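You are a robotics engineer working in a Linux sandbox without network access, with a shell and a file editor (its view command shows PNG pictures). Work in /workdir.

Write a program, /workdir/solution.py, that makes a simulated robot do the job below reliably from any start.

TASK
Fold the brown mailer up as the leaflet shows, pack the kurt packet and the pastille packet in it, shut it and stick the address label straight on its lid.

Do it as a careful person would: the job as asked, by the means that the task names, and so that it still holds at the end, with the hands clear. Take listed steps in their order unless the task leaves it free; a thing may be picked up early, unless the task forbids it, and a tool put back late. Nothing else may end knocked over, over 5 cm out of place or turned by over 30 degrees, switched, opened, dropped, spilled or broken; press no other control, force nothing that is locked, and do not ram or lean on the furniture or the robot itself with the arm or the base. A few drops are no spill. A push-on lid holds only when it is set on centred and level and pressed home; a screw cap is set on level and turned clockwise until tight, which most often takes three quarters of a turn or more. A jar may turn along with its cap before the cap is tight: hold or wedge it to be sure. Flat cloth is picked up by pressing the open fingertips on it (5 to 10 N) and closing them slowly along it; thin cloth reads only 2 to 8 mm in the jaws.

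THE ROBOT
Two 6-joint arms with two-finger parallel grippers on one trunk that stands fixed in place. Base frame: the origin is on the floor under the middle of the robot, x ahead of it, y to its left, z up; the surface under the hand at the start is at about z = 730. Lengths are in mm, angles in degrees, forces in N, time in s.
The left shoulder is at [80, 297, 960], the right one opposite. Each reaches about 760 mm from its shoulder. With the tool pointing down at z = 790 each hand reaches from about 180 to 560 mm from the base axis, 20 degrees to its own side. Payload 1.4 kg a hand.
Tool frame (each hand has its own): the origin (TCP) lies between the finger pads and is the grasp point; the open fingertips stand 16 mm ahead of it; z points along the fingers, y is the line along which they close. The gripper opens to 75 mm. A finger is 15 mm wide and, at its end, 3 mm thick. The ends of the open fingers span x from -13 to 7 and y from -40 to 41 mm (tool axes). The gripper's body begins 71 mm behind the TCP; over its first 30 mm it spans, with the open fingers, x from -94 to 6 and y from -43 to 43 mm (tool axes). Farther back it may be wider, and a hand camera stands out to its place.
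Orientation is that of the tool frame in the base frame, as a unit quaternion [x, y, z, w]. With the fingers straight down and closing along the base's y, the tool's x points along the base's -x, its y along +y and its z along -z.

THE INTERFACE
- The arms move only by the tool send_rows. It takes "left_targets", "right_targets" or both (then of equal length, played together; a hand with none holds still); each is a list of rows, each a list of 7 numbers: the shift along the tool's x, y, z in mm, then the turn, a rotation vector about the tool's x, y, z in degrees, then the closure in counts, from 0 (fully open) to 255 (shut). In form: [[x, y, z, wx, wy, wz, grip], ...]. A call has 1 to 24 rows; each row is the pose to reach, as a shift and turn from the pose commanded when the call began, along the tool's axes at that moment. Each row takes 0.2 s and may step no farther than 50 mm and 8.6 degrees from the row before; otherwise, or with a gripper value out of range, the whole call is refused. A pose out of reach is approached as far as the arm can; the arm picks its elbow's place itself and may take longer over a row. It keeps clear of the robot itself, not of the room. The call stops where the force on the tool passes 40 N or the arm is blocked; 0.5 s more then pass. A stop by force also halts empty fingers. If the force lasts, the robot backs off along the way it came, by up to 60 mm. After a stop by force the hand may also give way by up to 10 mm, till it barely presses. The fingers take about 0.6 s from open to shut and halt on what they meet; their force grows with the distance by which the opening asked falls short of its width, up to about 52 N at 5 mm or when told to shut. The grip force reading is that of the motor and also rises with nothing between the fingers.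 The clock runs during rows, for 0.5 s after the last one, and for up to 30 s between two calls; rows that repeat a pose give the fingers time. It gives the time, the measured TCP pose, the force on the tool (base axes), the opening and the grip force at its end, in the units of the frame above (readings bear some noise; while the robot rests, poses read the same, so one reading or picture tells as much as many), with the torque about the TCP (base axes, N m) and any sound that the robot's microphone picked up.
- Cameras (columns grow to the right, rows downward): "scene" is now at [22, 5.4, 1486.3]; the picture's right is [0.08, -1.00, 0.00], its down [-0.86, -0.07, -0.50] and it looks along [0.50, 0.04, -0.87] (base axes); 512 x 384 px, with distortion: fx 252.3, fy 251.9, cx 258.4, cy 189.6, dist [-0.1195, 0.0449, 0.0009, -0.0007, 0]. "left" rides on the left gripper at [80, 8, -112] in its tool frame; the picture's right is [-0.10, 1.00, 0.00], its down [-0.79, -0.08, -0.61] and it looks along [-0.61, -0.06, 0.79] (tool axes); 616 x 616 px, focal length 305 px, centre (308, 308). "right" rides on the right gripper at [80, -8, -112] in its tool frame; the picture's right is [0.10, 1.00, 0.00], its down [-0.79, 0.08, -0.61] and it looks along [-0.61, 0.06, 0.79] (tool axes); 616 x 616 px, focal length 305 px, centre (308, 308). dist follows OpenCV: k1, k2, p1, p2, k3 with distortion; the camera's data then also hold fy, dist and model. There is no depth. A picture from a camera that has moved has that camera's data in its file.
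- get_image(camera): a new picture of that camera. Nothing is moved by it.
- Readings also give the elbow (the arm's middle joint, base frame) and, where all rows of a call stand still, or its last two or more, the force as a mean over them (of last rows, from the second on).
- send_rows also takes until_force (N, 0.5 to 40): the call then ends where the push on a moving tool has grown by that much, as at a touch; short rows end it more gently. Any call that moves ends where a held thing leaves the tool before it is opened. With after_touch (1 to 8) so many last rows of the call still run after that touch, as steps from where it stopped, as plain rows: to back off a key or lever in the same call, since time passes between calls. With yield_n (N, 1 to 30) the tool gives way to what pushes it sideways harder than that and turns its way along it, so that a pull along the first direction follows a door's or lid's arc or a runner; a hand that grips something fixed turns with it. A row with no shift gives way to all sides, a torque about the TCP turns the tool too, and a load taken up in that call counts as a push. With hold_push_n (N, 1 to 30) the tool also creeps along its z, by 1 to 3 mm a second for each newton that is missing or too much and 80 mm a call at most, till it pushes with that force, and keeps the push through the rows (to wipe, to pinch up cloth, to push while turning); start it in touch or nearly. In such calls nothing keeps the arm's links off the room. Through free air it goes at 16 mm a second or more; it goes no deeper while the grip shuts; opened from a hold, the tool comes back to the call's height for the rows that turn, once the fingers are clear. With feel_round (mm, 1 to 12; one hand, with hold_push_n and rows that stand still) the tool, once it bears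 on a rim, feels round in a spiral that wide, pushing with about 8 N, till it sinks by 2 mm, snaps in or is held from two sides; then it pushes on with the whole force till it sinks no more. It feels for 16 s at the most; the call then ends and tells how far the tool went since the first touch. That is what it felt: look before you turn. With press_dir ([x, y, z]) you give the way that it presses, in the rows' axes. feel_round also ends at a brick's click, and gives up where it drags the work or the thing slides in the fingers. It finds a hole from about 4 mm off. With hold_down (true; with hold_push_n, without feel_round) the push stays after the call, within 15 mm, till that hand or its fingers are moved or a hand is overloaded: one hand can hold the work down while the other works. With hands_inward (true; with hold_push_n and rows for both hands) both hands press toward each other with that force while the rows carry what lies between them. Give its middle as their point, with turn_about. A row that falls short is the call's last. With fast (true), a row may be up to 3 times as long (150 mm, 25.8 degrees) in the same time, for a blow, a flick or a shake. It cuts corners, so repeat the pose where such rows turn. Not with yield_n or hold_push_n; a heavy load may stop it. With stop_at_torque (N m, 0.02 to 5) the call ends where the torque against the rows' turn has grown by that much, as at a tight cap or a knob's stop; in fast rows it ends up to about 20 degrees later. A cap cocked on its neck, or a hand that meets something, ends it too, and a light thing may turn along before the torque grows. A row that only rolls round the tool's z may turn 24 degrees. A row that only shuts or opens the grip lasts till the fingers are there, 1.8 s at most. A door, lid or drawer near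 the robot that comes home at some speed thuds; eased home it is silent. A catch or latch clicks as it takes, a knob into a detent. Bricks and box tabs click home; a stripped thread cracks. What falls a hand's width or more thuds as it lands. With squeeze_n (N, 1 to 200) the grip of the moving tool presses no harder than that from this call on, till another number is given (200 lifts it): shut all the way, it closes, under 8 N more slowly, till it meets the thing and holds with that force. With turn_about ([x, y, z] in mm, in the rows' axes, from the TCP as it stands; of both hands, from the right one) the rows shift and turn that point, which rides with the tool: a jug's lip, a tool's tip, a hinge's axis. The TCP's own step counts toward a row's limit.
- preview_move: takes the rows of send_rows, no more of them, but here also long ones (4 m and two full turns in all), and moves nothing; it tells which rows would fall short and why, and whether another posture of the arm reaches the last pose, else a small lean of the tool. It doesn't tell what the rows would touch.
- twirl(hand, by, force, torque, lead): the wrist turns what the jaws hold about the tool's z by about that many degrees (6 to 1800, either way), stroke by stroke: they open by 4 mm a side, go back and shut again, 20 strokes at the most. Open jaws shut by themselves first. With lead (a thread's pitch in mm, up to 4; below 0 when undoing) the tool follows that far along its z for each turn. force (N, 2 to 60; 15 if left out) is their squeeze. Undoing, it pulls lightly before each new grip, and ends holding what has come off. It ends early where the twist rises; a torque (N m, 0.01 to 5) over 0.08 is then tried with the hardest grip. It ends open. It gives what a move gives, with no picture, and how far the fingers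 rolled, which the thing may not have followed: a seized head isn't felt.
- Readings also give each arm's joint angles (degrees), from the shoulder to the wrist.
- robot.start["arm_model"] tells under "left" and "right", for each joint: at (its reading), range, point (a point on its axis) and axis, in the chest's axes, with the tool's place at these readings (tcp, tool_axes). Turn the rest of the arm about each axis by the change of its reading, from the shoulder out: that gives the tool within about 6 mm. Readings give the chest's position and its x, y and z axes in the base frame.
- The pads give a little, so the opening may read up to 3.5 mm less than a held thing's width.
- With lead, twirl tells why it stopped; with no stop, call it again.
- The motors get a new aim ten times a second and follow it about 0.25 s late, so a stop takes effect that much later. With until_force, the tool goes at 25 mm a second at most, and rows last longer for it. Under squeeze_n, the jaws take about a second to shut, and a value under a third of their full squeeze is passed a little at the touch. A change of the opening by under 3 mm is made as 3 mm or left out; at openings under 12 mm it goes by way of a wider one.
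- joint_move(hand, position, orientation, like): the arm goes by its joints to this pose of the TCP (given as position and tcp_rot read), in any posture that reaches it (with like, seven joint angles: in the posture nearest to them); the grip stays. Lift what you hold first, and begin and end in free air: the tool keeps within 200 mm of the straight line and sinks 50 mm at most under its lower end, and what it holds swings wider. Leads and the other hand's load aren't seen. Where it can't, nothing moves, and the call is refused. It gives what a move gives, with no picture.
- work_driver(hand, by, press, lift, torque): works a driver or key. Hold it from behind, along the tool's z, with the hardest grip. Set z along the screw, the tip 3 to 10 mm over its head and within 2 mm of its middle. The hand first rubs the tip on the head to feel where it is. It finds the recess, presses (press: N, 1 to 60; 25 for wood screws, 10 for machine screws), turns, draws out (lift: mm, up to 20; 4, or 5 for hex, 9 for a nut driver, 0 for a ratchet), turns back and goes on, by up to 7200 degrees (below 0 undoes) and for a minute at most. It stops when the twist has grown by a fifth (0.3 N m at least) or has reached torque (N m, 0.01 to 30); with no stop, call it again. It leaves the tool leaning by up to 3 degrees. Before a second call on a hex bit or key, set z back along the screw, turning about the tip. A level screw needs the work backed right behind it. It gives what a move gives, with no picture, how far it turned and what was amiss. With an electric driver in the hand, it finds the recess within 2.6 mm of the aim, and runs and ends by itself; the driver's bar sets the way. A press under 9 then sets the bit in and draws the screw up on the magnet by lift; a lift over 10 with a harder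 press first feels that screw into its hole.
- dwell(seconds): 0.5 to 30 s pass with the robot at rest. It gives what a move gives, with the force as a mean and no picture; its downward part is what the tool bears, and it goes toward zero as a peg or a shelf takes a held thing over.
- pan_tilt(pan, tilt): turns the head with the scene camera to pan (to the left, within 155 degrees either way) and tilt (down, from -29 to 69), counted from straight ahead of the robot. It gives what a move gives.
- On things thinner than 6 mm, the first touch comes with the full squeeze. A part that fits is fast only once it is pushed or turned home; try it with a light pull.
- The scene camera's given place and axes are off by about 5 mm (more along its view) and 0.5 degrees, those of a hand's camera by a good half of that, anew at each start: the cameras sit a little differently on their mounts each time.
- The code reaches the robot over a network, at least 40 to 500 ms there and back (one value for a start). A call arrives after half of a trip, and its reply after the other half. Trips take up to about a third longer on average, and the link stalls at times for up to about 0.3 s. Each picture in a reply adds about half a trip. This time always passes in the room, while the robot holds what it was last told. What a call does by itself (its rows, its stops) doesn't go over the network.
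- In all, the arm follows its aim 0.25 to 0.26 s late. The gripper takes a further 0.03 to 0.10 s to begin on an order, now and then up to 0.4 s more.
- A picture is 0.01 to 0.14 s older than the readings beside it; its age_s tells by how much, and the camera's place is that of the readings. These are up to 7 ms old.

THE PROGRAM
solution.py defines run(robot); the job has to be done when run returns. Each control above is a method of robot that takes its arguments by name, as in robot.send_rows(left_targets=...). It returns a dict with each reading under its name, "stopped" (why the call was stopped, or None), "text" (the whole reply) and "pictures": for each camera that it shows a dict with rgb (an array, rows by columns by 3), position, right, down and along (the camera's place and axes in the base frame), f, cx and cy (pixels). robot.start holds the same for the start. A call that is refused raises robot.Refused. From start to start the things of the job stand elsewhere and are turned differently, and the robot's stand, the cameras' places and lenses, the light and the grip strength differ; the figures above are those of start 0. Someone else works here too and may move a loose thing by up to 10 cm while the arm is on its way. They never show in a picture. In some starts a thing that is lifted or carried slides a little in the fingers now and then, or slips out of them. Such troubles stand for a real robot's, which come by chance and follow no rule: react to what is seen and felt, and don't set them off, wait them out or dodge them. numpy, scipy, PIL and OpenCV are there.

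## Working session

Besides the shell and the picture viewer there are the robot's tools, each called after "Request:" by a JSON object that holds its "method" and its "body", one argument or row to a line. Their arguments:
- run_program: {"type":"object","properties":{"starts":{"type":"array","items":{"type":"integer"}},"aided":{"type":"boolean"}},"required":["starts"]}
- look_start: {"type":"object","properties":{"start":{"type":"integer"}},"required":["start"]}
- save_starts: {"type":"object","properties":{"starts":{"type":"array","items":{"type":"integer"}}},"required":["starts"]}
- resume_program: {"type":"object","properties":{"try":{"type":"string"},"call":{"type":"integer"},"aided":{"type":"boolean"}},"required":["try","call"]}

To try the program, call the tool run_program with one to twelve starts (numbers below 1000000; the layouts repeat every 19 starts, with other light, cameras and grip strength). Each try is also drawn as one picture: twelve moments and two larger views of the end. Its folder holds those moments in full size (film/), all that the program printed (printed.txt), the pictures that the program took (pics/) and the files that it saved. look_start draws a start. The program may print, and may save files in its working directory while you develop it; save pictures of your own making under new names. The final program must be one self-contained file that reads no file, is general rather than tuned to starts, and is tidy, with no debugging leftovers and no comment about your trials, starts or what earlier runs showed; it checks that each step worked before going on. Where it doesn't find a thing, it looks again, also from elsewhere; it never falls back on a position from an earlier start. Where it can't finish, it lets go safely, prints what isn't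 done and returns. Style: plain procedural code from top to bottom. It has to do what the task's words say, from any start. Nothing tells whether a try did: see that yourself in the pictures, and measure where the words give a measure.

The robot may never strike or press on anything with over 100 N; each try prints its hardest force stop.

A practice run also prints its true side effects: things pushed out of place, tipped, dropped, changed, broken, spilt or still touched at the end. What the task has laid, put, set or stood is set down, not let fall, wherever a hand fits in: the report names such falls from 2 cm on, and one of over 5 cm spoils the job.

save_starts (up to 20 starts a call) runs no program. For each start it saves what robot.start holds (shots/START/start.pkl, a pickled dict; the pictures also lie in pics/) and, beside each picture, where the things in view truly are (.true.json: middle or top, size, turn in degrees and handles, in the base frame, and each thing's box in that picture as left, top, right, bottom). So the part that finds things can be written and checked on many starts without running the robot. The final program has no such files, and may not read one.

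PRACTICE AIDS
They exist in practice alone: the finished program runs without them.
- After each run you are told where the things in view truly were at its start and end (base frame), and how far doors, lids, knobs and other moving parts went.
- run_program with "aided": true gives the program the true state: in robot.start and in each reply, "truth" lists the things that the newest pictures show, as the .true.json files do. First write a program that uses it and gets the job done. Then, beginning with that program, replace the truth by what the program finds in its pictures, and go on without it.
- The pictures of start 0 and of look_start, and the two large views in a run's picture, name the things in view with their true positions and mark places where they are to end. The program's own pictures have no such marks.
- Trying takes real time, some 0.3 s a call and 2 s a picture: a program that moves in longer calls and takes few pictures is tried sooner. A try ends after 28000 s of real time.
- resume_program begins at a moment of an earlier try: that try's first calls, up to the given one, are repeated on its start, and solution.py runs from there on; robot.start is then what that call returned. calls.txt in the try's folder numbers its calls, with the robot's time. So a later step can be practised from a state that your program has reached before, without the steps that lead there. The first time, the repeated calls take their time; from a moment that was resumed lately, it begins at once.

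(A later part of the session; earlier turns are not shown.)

```bash
cd /workdir; ls; ls src v ck; wc -l src/*; cat src/a_arm.py
```

```text
ck
exp.py
exp_sweep.py
geo.py
kin.py
lib0.py
lib1.py
mont.py
pics
plot.py
runs
shots
solution.py
src
start0
v
vis.py
ck:
16_47.3.pkl
35_51.2.pkl
54_136.7.pkl
54_203.6.pkl
54_56.7.pkl
54_72.3.pkl
cal16.pkl
cal35.pkl
cal54.pkl

src:
a_arm.py
b_model.py
c_see.py
d_calib.py
dev.py

v:
a.png
b.png
c.png
cal1.py
cal16.pkl
cal16.png
cal2.py
cal3.py
cal35.pkl
cal35.png
cal54.pkl
cal54.png
caltest.py
col.py
flex.py
fr.py
lay.png
lay.py
load.py
m.png
mkcal.py
p.png
scenes0.png
scenes1.png
scenes2.png
t1.py
tips.png
tips.py
tips2.py
  332 src/a_arm.py
   84 src/b_model.py
  145 src/c_see.py
  102 src/d_calib.py
   59 src/dev.py
  722 total
"""Folds the brown mailer, packs the two packets, shuts it and sticks the label on its lid."""
from types import SimpleNamespace

import cv2
import numpy as np
from scipy.ndimage import map_coordinates
from scipy.optimize import least_squares
from scipy.spatial.transform import Rotation as Rot

S = SimpleNamespace()  # what the program knows of the robot and the room
TABLE = 730.0
UP = np.array([0.0, 0.0, 1.0])


class GiveUp(Exception):
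    """A step could not be done."""


# ---------------------------------------------------------------- geometry

def vec(*v):
    return np.array(v, float)


def unit(v):
    return np.asarray(v, float) / np.linalg.norm(v)


def sin(a):
    return np.sin(np.radians(a))


def cos(a):
    return np.cos(np.radians(a))


def wrap(a, period=360.0):
    return (a + period / 2) % period - period / 2


def rx(a):
    c, s = cos(a), sin(a)
    return np.array([[1, 0, 0], [0, c, -s], [0, s, c]])


def ry(a):
    c, s = cos(a), sin(a)
    return np.array([[c, 0, s], [0, 1, 0], [-s, 0, c]])


def rz(a):
    c, s = cos(a), sin(a)
    return np.array([[c, -s, 0], [s, c, 0], [0, 0, 1]])


def turn(rotvec):
    return Rot.from_rotvec(np.array(rotvec, float), degrees=True).as_matrix()


def turn_of(R):
    return Rot.from_matrix(R).as_rotvec(degrees=True)


def pose(p, R):
    T = np.eye(4)
    T[:3, :3], T[:3, 3] = R, p
    return T


def inverse(T):
    return pose(-T[:3, :3].T @ T[:3, 3], T[:3, :3].T)


def apply(T, P):
    return np.asarray(P, float) @ T[:3, :3].T + T[:3, 3]


def nudge(x, pivot=(0, 0, 0)):
    """A small turn x[:3] about the pivot, then a shift x[3:]."""
    R = turn(x[:3])
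    return pose(pivot - R @ pivot + x[3:6], R)


def tool(z, y):
    """The tool's axes with the fingers along z, closing as nearly along y as can be."""
    z = unit(z)
    y = unit(y - z * (z @ y))
    return np.column_stack([np.cross(y, z), y, z])


DOWN = tool([0, 0, -1], [0, 1, 0])


# ---------------------------------------------------------------- the arms

SIDE = {'left': 1.0, 'right': -1.0}
OTHER = {'left': 'right', 'right': 'left'}
Q_LOW, Q_HIGH = vec(-148, -88, 22, -88, 2, -118), vec(173, 118, 175, 88, 178, 118)
UPPER_ARM, FOREARM, ELBOW_SET, WRIST = 264.0, 245.0, 60.0, 74.0
HAND = vec(44.2, 0, 166.4)
PLAY = vec(0.35, 1.28, 1.02, 0.95, 0.95, 0.85)  # degrees by which friction holds a joint back
SAG = vec(0, 0.17, 0.22, 0, 0.15, 0)
STIFFNESS = vec(80, 80, 80, 10, 10, 10)  # N m per radian
FLEX = vec(0.08, 0.08, 0.08, 0.02, 0.02, 0.02)  # the gears give by this much more, unseen by the readings
TIP = vec(4.5, 0, 16)


def shoulder(h):
    return vec(60, 300 * SIDE[h], 960)


def chain(h, q):
    """The tool's pose as the robot reckons it, and a point on and the direction of each axis."""
    s = SIDE[h]
    R1 = rz(-s * q[0])
    R2 = R1 @ ry(q[1])
    R3 = R2 @ ry(q[2])
    R4 = R3 @ ry(q[3])
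    R5 = R4 @ rx(-s * (q[4] - 90))
    R6 = R5 @ rz(-s * q[5])
    P = np.cumsum([shoulder(h), R1[:, 0] * 20, R2[:, 2] * UPPER_ARM, R3 @ [-ELBOW_SET, 0, FOREARM],
                   R4[:, 2] * WRIST, np.zeros(3)], axis=0)
    axes = np.array([-s * UP, R1[:, 1], R1[:, 1], R1[:, 1], -s * R4[:, 0], -s * R5[:, 2]])
    return pose(P[5] + R6 @ HAND, R6), P, axes


def plain_joints(h, T):
    """The joint angles that give this pose by the robot's own reckoning."""
    s, R = SIDE[h], T[:3, :3]
    w = T[:3, 3] - R @ HAND - shoulder(h)
    heading = np.degrees(np.arctan2(w[1], w[0]))
    M = rz(-heading) @ R
    side = -np.degrees(np.arcsin(np.clip(M[1, 2], -1, 1)))
    pitch = np.degrees(np.arctan2(M[0, 2], M[2, 2])) % 360
    N = (ry(pitch) @ rx(side)).T @ M
    roll = np.degrees(np.arctan2(N[1, 0], N[0, 0]))
    r, z = np.hypot(w[0], w[1]) - 20 - WRIST * sin(pitch), w[2] - WRIST * cos(pitch)
    fore = np.hypot(FOREARM, ELBOW_SET)
    bend = np.arccos(np.clip((r * r + z * z - UPPER_ARM ** 2 - fore ** 2) / (2 * UPPER_ARM * fore), -1, 1))
    q2 = np.degrees(np.arctan2(r, z) - np.arctan2(fore * np.sin(bend), UPPER_ARM + fore * np.cos(bend)))
    q3 = np.degrees(bend + np.arctan2(ELBOW_SET, FOREARM))
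    return vec(-s * heading, q2, q3, pitch - q2 - q3, 90 - s * side, -s * roll)


def tool_pose(h, q, err=None):
    """Where the tool truly is at these readings; err holds the joints' and the mount's errors."""
    err = S.err[h] if err is None else err
    return nudge(err[6:12], shoulder(h)) @ chain(h, q + err[:6])[0]


def joints_for(h, p, R, point=TIP):
    """The readings at which that point of the tool truly is at p, with the axes R."""
    err = S.err[h]
    return plain_joints(h, inverse(nudge(err[6:12], shoulder(h))) @ pose(p - R @ point, R)) - err[:6]


def joint_margin(q):
    return min((q - Q_LOW).min(), (Q_HIGH - q).min())


def joints(h):
    return np.delete(np.array(S.last[h + '_joint angles'], float), 2)


def give(h, arm):
    """Degrees by which each motor has to lead so that the tool bears the wanted force."""
    T, P, axes = chain(h, arm.aim + S.err[h][:6])
    return np.degrees(np.cross(axes, apply(T, arm.point) - P) @ arm.force / 1000 / STIFFNESS)


def true_joints(h):
    return joints(h) - FLEX * give(h, S.arm[h])


def where(h, point=None):
    return apply(tool_pose(h, true_joints(h)), S.arm[h].point if point is None else point)


def width(h):
    return S.last[h + '_gripper_width']


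def counts(opening):
    return int(np.clip(round(255 * (1 - opening / 75)), 0, 255))


def balls(h, q, opening):
    """Balls (x, y, z, radius) that stand for the fingers (the first six), the hand and the forearm."""
    T, P, _ = chain(h, q + S.err[h][:6])
    y = opening / 2
    hand = [(x, s * (y + dy), z, r) for x, dy, z, r in ((4, 1, 13, 3), (-5, 3, -8, 11), (-16, 4, -35, 18)) for s in (1, -1)]
    hand += [(x, 25 * s, -82, 21) for x in (-15, -73) for s in (1, -1)]
    hand += [(-44, 0, -115, 35), (-44, 0, -165, 35), (20, 0, -118, 14), (50, 0, -118, 14), (80, 0, -116, 24)]
    hand = np.array(hand, float)
    arm = [P[4], P[3]] + [P[2] + (P[3] - P[2]) * t for t in (0, 0.25, 0.5, 0.75)]
    middles = apply(nudge(S.err[h][6:12], shoulder(h)), np.vstack([apply(T, hand[:, :3]), arm]))
    return np.column_stack([middles, np.r_[hand[:, 3], [38] * len(arm)]])


def gap_to_block(B, low, high):
    return (np.linalg.norm(np.maximum(np.maximum(low - B[:, :3], B[:, :3] - high), 0), axis=1) - B[:, 3]).min()


def gap_between(A, B):
    return (np.linalg.norm(A[:, None, :3] - B[None, :, :3], axis=2) - A[:, None, 3] - B[None, :, 3]).min()


def room(h, p, R, opening=0.0, point=TIP, others=None):
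    """Millimetres to spare in this pose: to the joints' ends, the robot's stand, the table, other balls."""
    q = joints_for(h, p, R, point)
    B = balls(h, q, opening)
    spare = [4 * (joint_margin(q) - 3), gap_to_block(B, vec(-300, -400, 805), vec(168, 400, 897)) - 20,
             2 * ((B[6:, 2] - B[6:, 3]).min() - TABLE - 8)]
    return min(spare if others is None else spare + [gap_between(B, others) - 15])


def lean(heading, angle, roll=0.0):
    """A tool whose top leans by angle toward heading; at roll 0 the camera is on that side too."""
    return rz(heading + 180) @ ry(-angle) @ rz(roll) @ DOWN


def take_readings_as_aim(h):
    arm = S.arm[h]
    arm.aim, arm.lead, arm.trim, arm.force = joints(h), np.zeros(6), np.zeros(6), np.zeros(3)
    arm.sent = chain(h, arm.aim)[0]


def way(p, R, force=(0, 0, 0), opening=None, point=None, step=30.0, swing=6.0, hold=0):
    """A place for a point of the tool, the force to bear there, and mm and degrees a row."""
    return SimpleNamespace(p=np.array(p, float), R=R, force=np.array(force, float), opening=opening,
                           point=point, step=step, swing=swing, hold=hold)


def plan_rows(h, ways):
    """Aims that lead the soft joints by their friction and by the give under the force."""
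    arm, rows = SimpleNamespace(**vars(S.arm[h])), []
    for w in ways:
        arm.point = arm.point if w.point is None else np.array(w.point, float)
        arm.opening = arm.opening if w.opening is None else w.opening
        T = tool_pose(h, arm.aim)
        p0, R0, force0 = apply(T, arm.point), T[:3, :3], arm.force
        swing = turn_of(R0.T @ w.R)
        n = max(1, int(np.ceil(max(np.linalg.norm(w.p - p0) / w.step, np.linalg.norm(swing) / w.swing) - 1e-3)))
        for t in np.minimum(np.arange(1, n + w.hold + 1) / n, 1):
            q = joints_for(h, p0 + (w.p - p0) * t, R0 @ turn(swing * t), arm.point)
            if joint_margin(q) < 0:
                say('beyond reach', h, w.p, q)
            arm.lead = np.clip(arm.lead + 6 * (q - arm.aim), -PLAY, PLAY)
            arm.aim, arm.force = q, force0 + (w.force - force0) * t
            arm.sent = chain(h, np.clip(q + arm.lead + arm.trim - SAG + (1 + FLEX) * give(h, arm), Q_LOW, Q_HIGH))[0]
            rows.append(SimpleNamespace(**vars(arm)))
    return rows


def go(ways, **options):
    """Moves the hands named in ways together; False if the robot stopped on the way."""
    plans = {h: plan_rows(h, w if isinstance(w, list) else [w]) for h, w in ways.items()}
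    longest = 3 if options.get('fast') else 1
    rows = [{h: S.arm[h] for h in plans}]
    for i in range(max(map(len, plans.values()))):
        before, after = rows[-1], {h: plan[min(i, len(plan) - 1)] for h, plan in plans.items()}
        steps = {h: inverse(before[h].sent) @ after[h].sent for h in plans}
        parts = max(max(np.linalg.norm(D[:3, 3]) / 49, np.linalg.norm(turn_of(D[:3, :3])) / 8.4) for D in steps.values())
        parts = max(1, int(np.ceil(parts / longest)))
        for t in np.arange(1, parts + 1) / parts:
            rows.append({h: SimpleNamespace(**vars(after[h])) for h in plans})
            for h, D in steps.items():
                rows[-1][h].sent = before[h].sent @ pose(D[:3, 3] * t, turn(turn_of(D[:3, :3]) * t))
    for i in range(1, len(rows), 24):
        part, targets = rows[i:i + 24], {}
        for h in plans:
            steps = [inverse(S.arm[h].sent) @ row[h].sent for row in part]
            targets[h + '_targets'] = [D[:3, 3].tolist() + turn_of(D[:3, :3]).tolist() + [counts(row[h].opening)]
                                       for D, row in zip(steps, part)]
        heard(S.robot.send_rows(**targets, **options))
        S.arm.update(part[-1])
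        if 'out of reach' in S.last['text']:
            raise GiveUp('short')
        if S.last['stopped']:
            for h in plans:
                take_readings_as_aim(h)
                S.unsure.add(h)
            return False
    return True


def stay(h, **changes):
    """A way that keeps the hand's present aim."""
    arm = S.arm[h]
    T = tool_pose(h, arm.aim)
    return way(apply(T, arm.point), T[:3, :3], **{'force': arm.force, **changes})


def settle(*hands, within=1.2):
    """Corrects each joint by its reading till hands that touch nothing are at their aims."""
    for _ in range(3):
        off = [h for h in hands if np.linalg.norm(where(h) - stay(h).p) > within]
        for h in off:
            arm = S.arm[h]
            miss = arm.aim - joints(h)
            miss[abs(miss) < 0.14] = 0
            short = miss * arm.lead > 0.95 * abs(miss) * PLAY
            arm.trim = arm.trim + np.clip(miss, -1, 1) * short
            arm.lead = np.where(miss == 0, arm.lead, np.sign(miss) * PLAY)
        if off:
            go({h: stay(h, hold=1) for h in off})


def anchor(h):
    """After a stop, makes the robot's commanded pose known again; the hand must be in free air."""
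    arm = S.arm[h]
    T = chain(h, arm.aim)[0]
    heard(S.robot.joint_move(hand=h, position=T[:3, 3].tolist(), orientation=Rot.from_matrix(T[:3, :3]).as_quat().tolist(),
                             like=np.insert(arm.aim, 2, 0).tolist()))
    arm.sent, arm.lead, arm.trim = T, np.zeros(6), np.zeros(6)
    S.unsure.discard(h)


def heard(reply):
    S.last = reply
    note(reply)


def begin(robot):
    S.robot, S.last, S.unsure = robot, robot.start, set()
    S.err = {'left': np.zeros(18), 'right': np.zeros(18), 'scene': np.zeros(6)}
    S.mount = {h: inverse(pose(S.last[h + '_position'], Rot.from_quat(S.last[h + '_tcp_rot']).as_matrix()))
               @ given_pose(S.last['pictures'][h]) for h in SIDE if 'pictures' in S.last and h in S.last['pictures']}
    S.arm = {h: SimpleNamespace(point=TIP, opening=75.0) for h in SIDE}
    for h in SIDE:
        take_readings_as_aim(h)
```

```bash
cd /workdir; cat src/b_model.py src/c_see.py
```

```text
# ---------------------------------------------------------------- the mailer's shape
# Its own axes: x to its right, y from the front wall to the lid, origin under the base's middle.

def arc(x, y, radius, start, end, n):
    return [(x + radius * cos(a), y + radius * sin(a)) for a in np.linspace(start, end, n)]


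def blank_panels():
    """For each panel: its parent, a point of its crease, the way it points and its outline when flat."""
    panels = {
        'base': (None, (0, 0), (0, 0), [(-98, -64), (98, -64), (98, 64), (-98, 64)]),
        'front': ('base', (0, -64), (0, -1),
                  [(-95, -64), (-95, -126.3)] + arc(0, -126.3, 11, 180, 0, 5) + [(95, -126.3), (95, -64)]),
        'back': ('base', (0, 64), (0, 1), [(-95, 64), (95, 64), (95, 127), (-95, 127)]),
        'lid': ('back', (0, 127), (0, 1), [(-87, 127), (87, 127), (87, 251.6), (-87, 251.6)]),
        'tuck': ('lid', (0, 251.6), (0, 1),
                 [(-83.3, 251.6), (83.3, 251.6)] + arc(61.3, 286, 22, 0, 90, 4) + arc(-61.3, 286, 22, 90, 180, 4))}
    ear = [(95, 66.5), (152, 67.5), (155.3, 70.5), (155.3, 109), (132, 122.5), (95, 125)]
    wing = [(87, 129), (97, 131), (105, 134.5), (113, 140), (122, 149), (131, 163), (141.3, 181), (141.3, 225.5), (87, 245)]
    inner = [(168.2, -61), (229.3, -58.5), (229.3, -44), (231.5, -43), (231.5, -24.5), (229.3, -23.5)]
    inner += [(x, -y) for x, y in reversed(inner)]
    for side, s in ACROSS.items():
        for name, parent, crease, outline in (
                ('front ear', 'front', 95, [(x, -y) for x, y in ear]), ('back ear', 'back', 95, ear),
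                ('wing', 'lid', 87, wing),
                ('outer', 'base', 98.2, [(98.2, -65.3), (161.2, -65.3), (161.2, 65.3), (98.2, 65.3)]),
                ('top', side + ' outer', 161.2, [(161.2, -61.5), (168.2, -61.5), (168.2, 61.5), (161.2, 61.5)]),
                ('inner', side + ' top', 168.2, inner)):
            panels[side + ' ' + name] = (parent, (s * crease, 0), (s, 0), [(s * x, y) for x, y in outline])
    return {name: SimpleNamespace(parent=parent, crease=vec(*crease, CARD / 2), out=vec(*out, 0), outline=np.array(outline, float))
            for name, (parent, crease, out, outline) in panels.items()}


ACROSS = {'left': -1.0, 'right': 1.0}
CARD = 3.0
PANELS = blank_panels()
PLACE = ('x', 'y', 'yaw')


def frames(box):
    """For each panel, the pose that takes its flat points to where they are in the room."""
    poses = {'base': pose([box['x'], box['y'], TABLE], rz(box['yaw']))}
    for name, panel in PANELS.items():
        if panel.parent:
            R = ry(-panel.out[0] * box[name]) if panel.out[0] else rx(panel.out[1] * box[name])
            poses[name] = poses[panel.parent] @ pose(panel.crease - R @ panel.crease, R)
    return poses


def on_panel(name, p, **angles):
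    return apply(frames({**S.box, **angles})[name], p)


def at(x, y, z):
    return on_panel('base', (x, y, z))


def along(x, y, z):
    return rz(S.box['yaw']) @ vec(x, y, z)


def outline_points():
    """Points along each panel's outline: the panel's number, the point, the outline's direction."""
    rows = []
    for k, panel in enumerate(PANELS.values()):
        for a, b in zip(panel.outline, np.roll(panel.outline, -1, 0)):
            length = np.linalg.norm(b - a)
            if length > 6:
                rows += [(k, *(a + (b - a) * t / length), *((b - a) / length))
                         for t in np.linspace(3, length - 3, max(1, int(length / 5)))]
    rows = np.array(rows)
    return rows[:, 0].astype(int), np.insert(rows[:, 1:3], 2, 0, axis=1), np.insert(rows[:, 3:5], 2, 0, axis=1)


EDGE_PANEL, EDGE_POINT, EDGE_WAY = outline_points()
SLABS = [np.array([np.insert(p.outline, 2, z, axis=1) for z in (0, CARD)]) for p in PANELS.values()]


def placed(box, panel, P):
    """Flat points, each with its panel's number, taken to the room."""
    T = np.array(list(frames(box).values()))[panel]
    return np.einsum('nij,nj->ni', T[:, :3, :3], P) + T[:, :3, 3]


# ---------------------------------------------------------------- pictures

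def given_pose(picture):
    U, _, V = np.linalg.svd(np.column_stack([picture[k] for k in ('right', 'down', 'along')]))
    return pose(picture['position'], U @ V)


def camera_pose(view, err=None):
    err = S.err[view.name] if err is None else err
    if view.name == 'scene':
        return view.given @ nudge(err)
    return tool_pose(view.name, view.q[view.name], err) @ S.mount[view.name] @ nudge(err[12:])


def pixels(view, camera, P):
    """Where points of the room show in the picture."""
    D = (P - camera[:3, 3]) @ camera[:3, :3]
    depth = np.maximum(D[..., 2], 5)
    x, y = D[..., 0] / depth, D[..., 1] / depth
    if view.dist is not None:
        k1, k2, p1, p2, _ = view.dist
        r2 = np.minimum(x * x + y * y, 2)
        grow = 1 + k1 * r2 + k2 * r2 * r2
        x, y = x * grow + 2 * p1 * x * y + p2 * (r2 + 2 * x * x), y * grow + p1 * (r2 + 2 * y * y) + 2 * p2 * x * y
    return np.stack([x, y], -1) * view.focal + view.centre


def sample(image, uv):
    return map_coordinates(image, [uv[..., 1], uv[..., 0]], order=1, mode='constant', cval=np.nan)


def make_view(name, picture, q, openings):
    rgb = picture['rgb']
    soft = cv2.GaussianBlur(rgb.astype(np.float32), (0, 0), 0.5 if name == 'scene' else 0.8) + 4
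    view = SimpleNamespace(name=name, rgb=rgb, q=q, given=given_pose(picture), dist=picture.get('dist'),
                           focal=vec(picture['f'], picture.get('fy', picture['f'])),
                           centre=vec(picture['cx'], picture['cy']) - 0.5,
                           red=np.log(soft[..., 0] / soft[..., 2]), light=np.log(soft.mean(2)))
    hidden, camera = np.zeros(rgb.shape[:2], np.uint8), camera_pose(view)
    for h in SIDE:
        B = balls(h, q[h], openings[h])[:10 if h == name else None]
        if name == 'scene':
            B = np.vstack([B, np.linspace(B[-4], B[-5], 9), np.linspace(B[-4], np.r_[shoulder(h), 50], 9)])
        depth = (B[:, :3] - camera[:3, 3]) @ camera[:3, 2]
        for uv, r, d in zip(pixels(view, camera, B[:, :3]), B[:, 3], depth):
            if d > r:
                cv2.circle(hidden, tuple(np.rint(uv).astype(int).tolist()), int(view.focal[0] * r / d) + 1, 1, -1)
    view.hidden = hidden > 0
    return view


def take_view(name):
    picture = get_picture(name)
    return make_view(name, picture, {h: true_joints(h) for h in SIDE}, {h: width(h) for h in SIDE})


def silhouette(view, camera, box, shrink=1):
    mask = np.zeros([n // shrink for n in view.red.shape], np.uint8)
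    for T, slab in zip(frames(box).values(), SLABS):
        uv = (pixels(view, camera, apply(T, slab)) + 0.5) / shrink - 0.5
        for face in np.rint(uv.clip(-4000, 4000) * 16).astype(np.int32):
            cv2.fillPoly(mask, [face], 1, shift=4)
    return mask


def sort_pixels(view, camera, box):
    """Marks each pixel as card (1), not card (-1) or unknown (0), by the colours round the mailer's likely place."""
    grow = 25 if view.name == 'scene' else 91
    near = cv2.dilate(silhouette(view, camera, box), np.ones((grow, grow), np.uint8)).astype(bool) & ~view.hidden
    view.kind = np.zeros(view.red.shape, np.float32)
    if near.sum() < 300:
        return
    near &= view.light > np.percentile(view.light[near], 90) - 1.8
    low, high = np.percentile(view.red[near], [15, 85])
    for _ in range(6):
        card = view.red > (low + high) / 2
        low, high = (np.median(view.red[near & part]) for part in (~card, card))
    if high - low > 0.2:
        dark = view.light < np.median(view.light[near & card]) - np.where(card, 1.6, 0.4)
        view.kind[:] = np.where(card, 1, -1) * ~(view.hidden | dark | (view.red > high + 0.55))


def find_edges(view, camera, box, reach):
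    """Pairs points of the mailer's outline with edges between card and not card, within reach pixels."""
    panel, P = np.tile(EDGE_PANEL, 2), np.vstack([EDGE_POINT, EDGE_POINT + CARD * UP])
    world = placed(box, panel, P)
    uv = pixels(view, camera, world)
    tangent = pixels(view, camera, placed(box, panel, P + np.tile(EDGE_WAY, (2, 1)))) - uv
    normal = tangent[:, ::-1] * [1, -1] / (np.linalg.norm(tangent, axis=1)[:, None] + 1e-9)
    mask = silhouette(view, camera, box).astype(np.float32)
    inside = np.nan_to_num(sample(mask, uv - 2.5 * normal) - sample(mask, uv + 2.5 * normal))
    normal *= np.sign(inside)[:, None]
    outermost = ((uv - np.roll(uv, len(EDGE_PANEL), 0)) * normal).sum(1) >= 0
    keep = (abs(inside) > 0.9) & outermost & (sample(mask, uv + 5 * normal) < 0.1) & ((world - camera[:3, 3]) @ camera[:3, 2] > 30)
    panel, P, uv, normal = panel[keep], P[keep], uv[keep], normal[keep]
    steps = np.arange(-reach - 3, reach + 3.1, 0.5)
    line = uv[:, None] + steps[None, :, None] * normal[:, None]
    red, kind = sample(view.red, line), np.nan_to_num(sample(view.kind, line))
    fall = np.nan_to_num(red[:, 4:-8] - red[:, 8:-4])
    usable = (kind[:, :-12] > 0.5) & (kind[:, 12:] < -0.5)
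    best, i = (fall * usable * (1 - 0.3 * abs(steps[6:-6]) / reach)).argmax(1), np.arange(len(uv))
    found = usable[i, best] & (fall[i, best] > 0.1) & (best > 0) & (best < fall.shape[1] - 1)
    best = best.clip(1, fall.shape[1] - 2)
    a, b, c = (fall[i, best + k] for k in (-1, 0, 1))
    offset = steps[best + 6] + (0.25 * (a - c) / np.minimum(a - 2 * b + c, -1e-6)).clip(-0.5, 0.5)
    return SimpleNamespace(view=view, panel=panel[found], P=P[found], normal=normal[found],
                           uv=(uv + normal * offset[:, None])[found], expected=panel[(kind != 0).all(1) | found])


def misses(edges, camera, box):
    return ((pixels(edges.view, camera, placed(box, edges.panel, edges.P)) - edges.uv) * edges.normal).sum(1)


def fit_mailer(views, box, spread):
    """The mailer's state that suits the pictures best; spread tells how far each free value may be off."""
    cameras, names, start = [camera_pose(v) for v in views], list(spread), dict(box)
    for view, camera in zip(views, cameras):
        sort_pixels(view, camera, box)
    shrinks = [1 if v.name == 'scene' else 3 for v in views]
    kinds = [cv2.resize(v.kind[:v.kind.shape[0] // k * k, :v.kind.shape[1] // k * k], None, fx=1 / k, fy=1 / k,
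                        interpolation=cv2.INTER_AREA) for v, k in zip(views, shrinks)]

    def overlap(trial):
        cover = sum(kind[silhouette(v, c, trial, k) > 0].sum() for v, c, k, kind in zip(views, cameras, shrinks, kinds))
        return cover - 6 * sum(((trial[n] - start[n]) / spread[n]) ** 2 for n in names)

    for scale in (2.0, 1.0, 0.4):
        for n in names:
            if spread[n] * scale > 1.5:
                box = max(({**box, n: box[n] + d} for d in np.linspace(-1, 1, 9) * spread[n] * scale), key=overlap)
    for reach in (7, 4, 3):
        found = [find_edges(v, c, box, reach) for v, c in zip(views, cameras)]

        def residuals(x):
            trial = {**box, **dict(zip(names, x))}
            return np.concatenate([misses(e, c, trial) for e, c in zip(found, cameras)]
                                  + [[0.5 * (trial[n] - start[n]) / spread[n] for n in names]])

        fit = least_squares(residuals, [box[n] for n in names], loss='cauchy', f_scale=reach / 3, max_nfev=15)
        box = {**box, **dict(zip(names, fit.x))}
    doubt = np.sqrt(np.diag(np.linalg.inv(fit.jac.T @ fit.jac + 1e-9 * np.eye(len(names)))))
    share = sum(len(e.panel) for e in found) / max(30, sum(len(e.expected) for e in found))
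    return box, dict(zip(names, doubt)), share
```

```bash
cd /workdir; cat src/d_calib.py src/dev.py v/caltest.py v/load.py
```

```text
# ---------------------------------------------------------------- finding the blank, calibrating on it

ARM_SPREAD = np.repeat([3.0, 3.0, 2.0, 10.0, 0.3, 2.7], 3)
SCENE_SPREAD = np.repeat([0.5, 5.0], 3)
FINGER_ENDS = np.array([(5.8, 39.4, 16), (5.8, -39.4, 16)])


def flat_blank(x, y, yaw):
    return {**{name: 0.0 for name in PANELS}, 'x': x, 'y': y, 'yaw': yaw}


def from_above(view, image, z, xs, ys):
    """The image as a map of the level z, rows along x and columns along y; NaN where it can't be seen."""
    X, Y = np.meshgrid(xs, ys, indexing='ij')
    uv = pixels(view, camera_pose(view), np.stack([X, Y, 0 * X + z], -1))
    return sample(np.where(view.hidden, np.nan, image), uv)


def find_blank(view):
    """Slides and turns the blank's shape over the brown parts of the table; None if it fits nowhere."""
    cell, half = 5.0, 70
    xs, ys = np.arange(-100, 1050, cell), np.arange(-800, 800, cell)
    red = from_above(view, view.red, TABLE + CARD, xs, ys)
    bare = np.nanpercentile(red[(xs > 270) & (xs < 680)][:, abs(ys) < 450], 30)
    brown = np.nan_to_num(np.where(np.isnan(red), np.nan, np.where(red > bare + 0.28, 1, -1))).astype(np.float32)
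    best = (0.55, None)
    for yaw in np.arange(-180, 180, 4.0):
        shape = np.zeros((2 * half + 1,) * 2, np.uint8)
        for slab in SLABS:
            cv2.fillPoly(shape, [np.rint((slab[0] @ rz(yaw).T)[:, 1::-1] / cell + half).astype(np.int32)], 1)
        rim = cv2.dilate(shape, np.ones((9, 9), np.uint8)) - shape
        score = cv2.matchTemplate(brown, (shape / shape.sum() - rim / rim.sum()).astype(np.float32) / 2, cv2.TM_CCORR)
        i, j = np.unravel_index(score.argmax(), score.shape)
        if score[i, j] > best[0]:
            best = (score[i, j], flat_blank(xs[i + half], ys[j + half], yaw))
    return best[1] and fit_mailer([view], best[1], {'x': 6, 'y': 6, 'yaw': 3})[0]


def align_camera(view, box):
    """The edges of the flat blank in a picture whose camera may be several degrees off."""
    camera, pivot = camera_pose(view), tool_pose(view.name, view.q[view.name])[:3, 3]
    sort_pixels(view, camera, box)
    kind = np.pad(cv2.GaussianBlur(view.kind, (0, 0), 3), 1)
    panel, P, out = EDGE_PANEL[::3], EDGE_POINT[::3], np.cross(EDGE_WAY[::3], UP) * 5
    turns = np.array(np.meshgrid(*[np.arange(-7.5, 8, 1.25)] * 3)).reshape(3, -1).T
    Rs = Rot.from_rotvec(turns, degrees=True).as_matrix()
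    sides = []
    for s in (1, -1):
        uv = pixels(view, camera, (placed(box, panel, P + s * out) - pivot) @ Rs + pivot)
        u, v = np.moveaxis(np.rint(uv).clip(-1, len(view.kind)).astype(int) + 1, -1, 0)
        sides.append(kind[v, u])
    score = np.minimum(np.maximum(*sides), -np.minimum(*sides)).clip(0).sum(1)
    camera = nudge(np.r_[turns[score.argmax()], 0, 0, 0], pivot) @ camera
    for reach in (14, 8, 4):
        edges = find_edges(view, camera, box, reach)
        fit = least_squares(lambda x: np.r_[misses(edges, nudge(x, pivot) @ camera, box), x * 0.08], np.zeros(6),
                            loss='cauchy', f_scale=reach / 6, max_nfev=12)
        camera = nudge(fit.x, pivot) @ camera
    return edges


def finger_ends(views):
    """Where the ends of the open fingers show in a hand's pictures: the tops of two dark wedges."""
    found = []
    for u, v in np.rint(pixels(views[0], S.mount[views[0].name], FINGER_ENDS)).astype(int):
        patch = np.exp(np.max([view.light[v - 24:v + 24, u - 24:u + 24] for view in views], 0))
        patch = cv2.resize(patch, None, fx=4, fy=4, interpolation=cv2.INTER_CUBIC)
        dark = patch < (np.percentile(patch[-40:], 10) + np.percentile(patch[:60], 30)) / 2
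        _, labels, stats, _ = cv2.connectedComponentsWithStats(dark.astype(np.uint8))
        rows, columns = np.nonzero(labels == 1 + stats[1:, 4].argmax())
        found.append((u - 24.5 + (columns[rows <= rows.min() + 4].mean() + 0.5) / 4, v - 24.5 + rows.min() / 4))
    return np.array(found)


def calibrate(views, box):
    """Finds the errors of both arms and of the three cameras from pictures of the flat blank."""
    ends = {h: finger_ends([v for v in views if v.name == h]) for h in SIDE}
    lenses = {v.name: v for v in views}
    spread = np.r_[ARM_SPREAD, ARM_SPREAD, SCENE_SPREAD]
    x = np.r_[S.err['left'], S.err['right'], S.err['scene'], [box[n] for n in PLACE]]

    def errors(x):
        return {'left': x[:18], 'right': x[18:36], 'scene': x[36:42]}

    def residuals(x):
        err, base = errors(x), pose([x[42], x[43], TABLE], rz(x[44]))
        parts = [((pixels(e.view, camera_pose(e.view, err[e.view.name]), apply(base, e.P[::4])) - e.uv[::4]) * e.normal[::4]).sum(1)
                 for e in found]
        for h in SIDE:
            miss = (pixels(lenses[h], S.mount[h] @ nudge(err[h][12:]), FINGER_ENDS) - ends[h]).ravel()
            parts.append(np.tile(miss, 5))
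        return np.concatenate(parts + [np.tile(0.6 * x[:42] / spread, 6)])

    found = [find_edges(v, camera_pose(v), box, 3) if v.name == 'scene' else align_camera(v, box) for v in views]
    for reach in (5, 3):
        x = least_squares(residuals, x, loss='soft_l1' if reach == 5 else 'cauchy', max_nfev=10).x
        S.err, box = errors(x), flat_blank(*x[42:])
        found = [find_edges(v, camera_pose(v), box, reach) for v in views]
    shares = [(abs(misses(e, camera_pose(e.view), box)) < 2.5).sum() / max(40, len(e.expected)) for e in found]
    return box, shares


# ---- development helpers
import os,re,pickle,time
np.set_printoptions(precision=1,suppress=True,linewidth=220)
def say(*a):
    open('log.txt','a').write(' '.join(str(x) for x in a)+'\n')
def note(r):
    extra=[l for l in r['text'].split('\n') if l.strip() and not l.startswith(('time_s','left_','right_','chest','head','stops so','left joints allow','right joints allow'))]
    if extra: say('  TEXT',r['time_s'],[e[:230] for e in extra])
    if 'truth' in r: S.truth=r['truth']
def start_no():
    m=re.search(r'start(\d+)',os.getcwd());return int(m.group(1)) if m else None
def truth(): return {t['name'].replace('brown mailer ',''):t for t in getattr(S,'truth',None) or S.robot.start.get('truth',[])}
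def snap(c):
    r=S.robot.get_image(camera=c)
    if 'truth' in r: S.truth=r['truth']
    return r['pictures'][c]
def M(*p): return apply(S.M,p)
def Md(*d): return S.M[:3,:3]@np.array(d,float)
def true_frame():
    m=truth()['brown mailer'];S.M=pose([m['centre'][0],m['centre'][1],730],rz(m['yaw']))
SHORT={'front wall':'F','back wall':'B','lid':'lid','tuck flap':'tuck'}
for _s in('left','right'):
    for _a,_b in(('front ear','fe'),('back ear','be'),('outer wall','o'),('wall top','t'),('inner wall','i'),('lid wing','w')): SHORT[_s+' '+_a]=_b+_s[0].upper()
def angles(): return {SHORT.get(k,k):round(v['now']) for k,v in truth().items() if abs(v.get('now',0))>1}
def rep(h,tag=''):
    m=truth().get('brown mailer',{})
    say(tag,h[0],'t',S.last['time_s'],'at',apply(inverse(S.M),where(h)),'dq',true_joints(h)-S.arm[h].aim,'F',S.M[:3,:3].T@S.last[h+'_ft_force'],'w',width(h),m.get('centre'),m.get('yaw'),m.get('tilt'),str(angles()).replace("'",''))
def checkpoint(name):
    d={k:v for k,v in vars(S).items() if k not in('robot',)}
    pickle.dump(d,open(f'/workdir/ck/{start_no()}_{S.last["time_s"]:.1f}.pkl','wb'));say('CHECKPOINT',name,S.last['time_s'])
def restore(robot):
    import glob
    t=robot.start['time_s']
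    if t<0.5: return False
    fs=glob.glob(f'/workdir/ck/{start_no()}_*.pkl');f=min(fs,key=lambda f:(round(abs(float(f.rsplit('_',1)[1][:-4])-t),1),-os.path.getmtime(f)))
    vars(S).update(pickle.load(open(f,'rb')));S.robot=robot;say('RESTORED',f,t);return True
def get_picture(name): return snap(name)
LONG={'front wall':'front','back wall':'back','lid':'lid','tuck flap':'tuck'}
for _s in('left','right'):
    for _a,_b in(('front ear','front ear'),('back ear','back ear'),('outer wall','outer'),('wall top','top'),('inner wall','inner'),('lid wing','wing')): LONG[_s+' '+_a]=_s+' '+_b
def true_box():
    t=truth();b=dict(getattr(S,'box',None) or flat_blank(0,0,0));m=t.get('brown mailer')
    if m: b.update(x=m['centre'][0],y=m['centre'][1],yaw=m['yaw'])
    b.update({LONG[k]:v['now'] for k,v in t.items() if k in LONG});return b
def draw_fit(view,box,camera=None,size=400):
    camera=camera_pose(view) if camera is None else camera;im=view.rgb.copy();k=3 if view.name=='scene' else 1
    if hasattr(view,'kind'): im[view.kind==0]=im[view.kind==0]//2+[0,0,70]
    e=find_edges(view,camera,box,3) if hasattr(view,'kind') else None
    im=cv2.resize(im,None,fx=k,fy=k,interpolation=cv2.INTER_CUBIC)
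    for T,slab in zip(frames(box).values(),SLABS): cv2.polylines(im,[np.rint(((pixels(view,camera,apply(T,slab.mean(0)))+.5)*k-.5).clip(-4000,4000)).astype(np.int32)],True,(255,255,0),1)
    if e:
        for p in e.uv: cv2.circle(im,tuple(np.rint((p+.5)*k-.5).astype(int).tolist()),2,(0,255,0),-1)
    if k==3:
        u,v=((pixels(view,camera,vec(box['x']+30,box['y'],760)))*3).astype(int);u=np.clip(u,308,1228);v=np.clip(v,308,844);im=im[v-308:v+308,u-308:u+308]
    else: im=im[::-1,::-1]
    return cv2.resize(im,(size,size),interpolation=cv2.INTER_AREA)
def sheet(ims,path,cols=4):
    ims=list(ims)+[ims[0]*0]*(-len(ims)%cols);cv2.imwrite(path,np.vstack([np.hstack(ims[i:i+cols]) for i in range(0,len(ims),cols)])[...,::-1])
exec(open('/workdir/v/load.py').read())
rng=np.random.default_rng(0)
for s in(16,35,54):
    raw=pickle.load(open(f'runs/014_start{s}/calib.pkl','rb'));D=pickle.load(open(f'v/cal{s}.pkl','rb'));cal=pickle.load(open(f'ck/cal{s}.pkl','rb'))
    S.mount={h:cal[h+'X'] for h in SIDE};park=vec(0,0,90,80,90,0)
    for n in(4,6,9):
      for rep_ in range(2):
        S.err={'left':np.zeros(18),'right':np.zeros(18),'scene':np.zeros(6)}
        pq={h:joints_for(h,[300,330*SIDE[h],960],DOWN) for h in SIDE};op={h:75 for h in SIDE};t0=time.time()
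        sv=make_view('scene',raw[0][2],pq,op);box=find_blank(sv);t1=time.time();b0=[box[k] for k in PLACE]
        idx=np.r_[rng.choice(20,n,False),20+rng.choice(20,n,False)]
        views=[sv]+[make_view(raw[1+i][0],raw[1+i][2],{**pq,raw[1+i][0]:D[i]['q']},op) for i in idx]
        box,sh=calibrate(views,box);E=[]
        for i,d in enumerate(D):
            h=d['h'];Ct=frames(box)['base']@inverse(d['Mt'])@d['Tt']@np.linalg.inv(d['X']);X=S.mount[h]@nudge(cal[h][12:])
            E.append(apply(tool_pose(h,d['q']),TIP)-apply(Ct@inverse(X),TIP))
        print(s,n,np.array(b0),np.array([box[k] for k in PLACE]),'rms',np.sqrt((np.array(E)**2).mean(0)),'mean',np.mean(E[:20],0),np.mean(E[20:],0),'min share %.2f'%min(sh),'t %.1f %.1f'%(t1-t0,time.time()-t1))
import os,glob,sys;os.chdir('/workdir')
for _f in sorted(glob.glob('src/[a-y]_*.py'))+['src/dev.py']: exec(compile(open(_f).read(),_f,'exec'))
say=print
```

```bash
cd /workdir; cat v/mkcal.py; cat exp.py | head -120; ls runs; ls runs/014_start16
```

```text
import os;os.chdir('/workdir')
exec(open('src/a_arm.py').read());exec(open('src/dev.py').read())
import glob
def prj(c,D): return np.stack([c['cx']-.5+c['f']*D[...,0]/D[...,2],c['cy']-.5+c['f']*D[...,1]/D[...,2]],-1)
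def apex(ims,c,X,sg):
    u,v=np.rint(prj(c,apply(X,(4,38.7*sg,16)))).astype(int)
    g=np.max([im[v-24:v+24,u-24:u+24].astype(np.float32).mean(2) for im in ims],0)
    g=cv2.resize(cv2.GaussianBlur(g,(0,0),.6),None,fx=4,fy=4,interpolation=cv2.INTER_CUBIC)
    lo,hi=np.percentile(g[-40:],10),np.percentile(g[:60],30)
    n,lab,st,_=cv2.connectedComponentsWithStats((g<(lo+hi)/2).astype(np.uint8))
    k=1+st[1:,4].argmax();y,x=np.nonzero(lab==k);top=y<=y.min()+4
    return np.array([u-24+(x[top].mean()+.5)/4-.5,v-24+y.min()/4-.5]),hi/lo
for s in (16,35,54):
    D=pickle.load(open(f'v/cal{s}.pkl','rb'));raw=pickle.load(open(f'runs/014_start{s}/calib.pkl','rb'))[1:]
    out={}
    for h in SIDE:
        Dh=[d for d in D if d['h']==h];X0=np.mean([np.linalg.inv(d['X']) for d in Dh],0);U,_,V=np.linalg.svd(X0[:3,:3]);X0[:3,:3]=U@V
        ims=[r[2]['rgb'] for r in raw if r[0]==h];c=Dh[0]['c'];ap=np.array([apex(ims,c,inverse(X0),sg)[0] for sg in(1,-1)])
        def res(x):
            C=X0@nudge(x[12:]);o=[]
            for d in Dh:
                T=inverse(tool_pose(h,d['q'],x)@C)@d['Mt'];o.append(((prj(c,apply(T,d['P'][::8]))-d['tgt'][::8])*d['n'][::8]).sum(1))
            a=(prj(c,apply(inverse(C),[(5.8,39.7,16),(5.8,-39.7,16)]))-ap).ravel()
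            return np.r_[np.concatenate(o),a*4,x/np.r_[[3]*6,[2]*3,[10]*3,[.3]*3,[2.7]*3]*2]
        r=least_squares(res,np.zeros(18),loss='soft_l1');out[h]=r.x;print(s,h,r.x,np.median(abs(r.fun)).round(2),r.fun[-22:-18]/4)
        out[h+'X']=X0
    pickle.dump(out,open(f'ck/cal{s}.pkl','wb'))
def campic(h,tag):
    S.pics.append((tag,h,joints(h),give(h,S.arm[h]),S.last[h+'_ft_force'],S.last[h+'_ft_torque'],snap(h),truth()['brown mailer'] if 'brown mailer' in truth() else None));pickle.dump(S.pics,open('flex.pkl','wb'))
def work():
    for k in SIDE: S.arm[k].trim=np.zeros(6)
    anchor('left');rep('left','anchored')
    h='left';out=Md(0,-1,0);R=turn(Md(-1,0,0)*-32)@lean(80,17);sg=np.sign(R[:,1]@out);pt=vec(4.5,sg*38.5,16);say('room',room(h,M(-40,-138,0),R,75,pt),R[:,2])
    def at(a,r): return M(-40,-64-r*cos(a)-3*sin(a),1.5+r*sin(a)-3*cos(a))
    go({h:[way(M(-40,-137,60),R,opening=75,point=pt,step=40,swing=7),way(M(-40,-137,20),R,step=15,hold=2)]});rep(h,'above');go({h:way(M(-40,-135,4),R,step=6,hold=1)});rep(h,'low');settle(h);rep(h,'settled');go({h:way(M(-40,-117,4),R,step=5,hold=1)});rep(h,'under')
    a=10;F=0
    for goal in(60,90,120,150):
        for k in range(6):
            now=truth()['front wall']['now']
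            if now>goal-3: break
            if k: F=min(14,F+(a-now)*.17)
            a0=a;a=min(goal,now+22)
            go({h:[way(at(t,50),R,force=Md(0,sin(t),cos(t))*F,step=8,hold=int(t==a)) for t in np.linspace(a0,a,3)[1:]]});rep(h,'cmd %d F %.1f'%(a,F))
            if truth()['front wall']['now']<15: raise GiveUp('missed')
        rep('right','   pin');c=truth()['front wall']['now'];back=max(15,c*.5-15)
        go({h:[way(at(t,50),R,step=12) for t in np.linspace(c,back,5)]+[way(at(back,50),R,hold=2)]});rep(h,'RELEASED from %d'%c)
        a=truth()['front wall']['now'];F=0
        if goal==60:
            go({h:way(at(back,85),R)});R=lean(120,36,-15)
            go({h:[way(at(back,85),R,opening=0,point=TIP,hold=2),way(at(back,50),R,step=15)]})
        go({h:way(at(a,50),R,step=12)})
    snap('scene');checkpoint('swept')
def run(robot):
    begin(robot);restore(robot)
    try: work()
    except GiveUp as e: say('GAVE UP',e)
002_start0
003_start0
004_start0
005_start0
005_start12
005_start7
007_start10
007_start29
007_start48
007_start67
008_start23
008_start4
008_start42
009_start12
009_start4
010_start12
010_start23
010_start31
010_start4
011_start1
011_start19
012_start12
012_start31
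013_start12
013_start31
013_start50
014_start16
014_start35
014_start54
015_start16
015_start35
015_start54
016_start54
017_start54
018_start54
019_start16
019_start4
020_start54
calib.pkl
calls.txt
film
film.png
pics
printed.txt
solution.py
```

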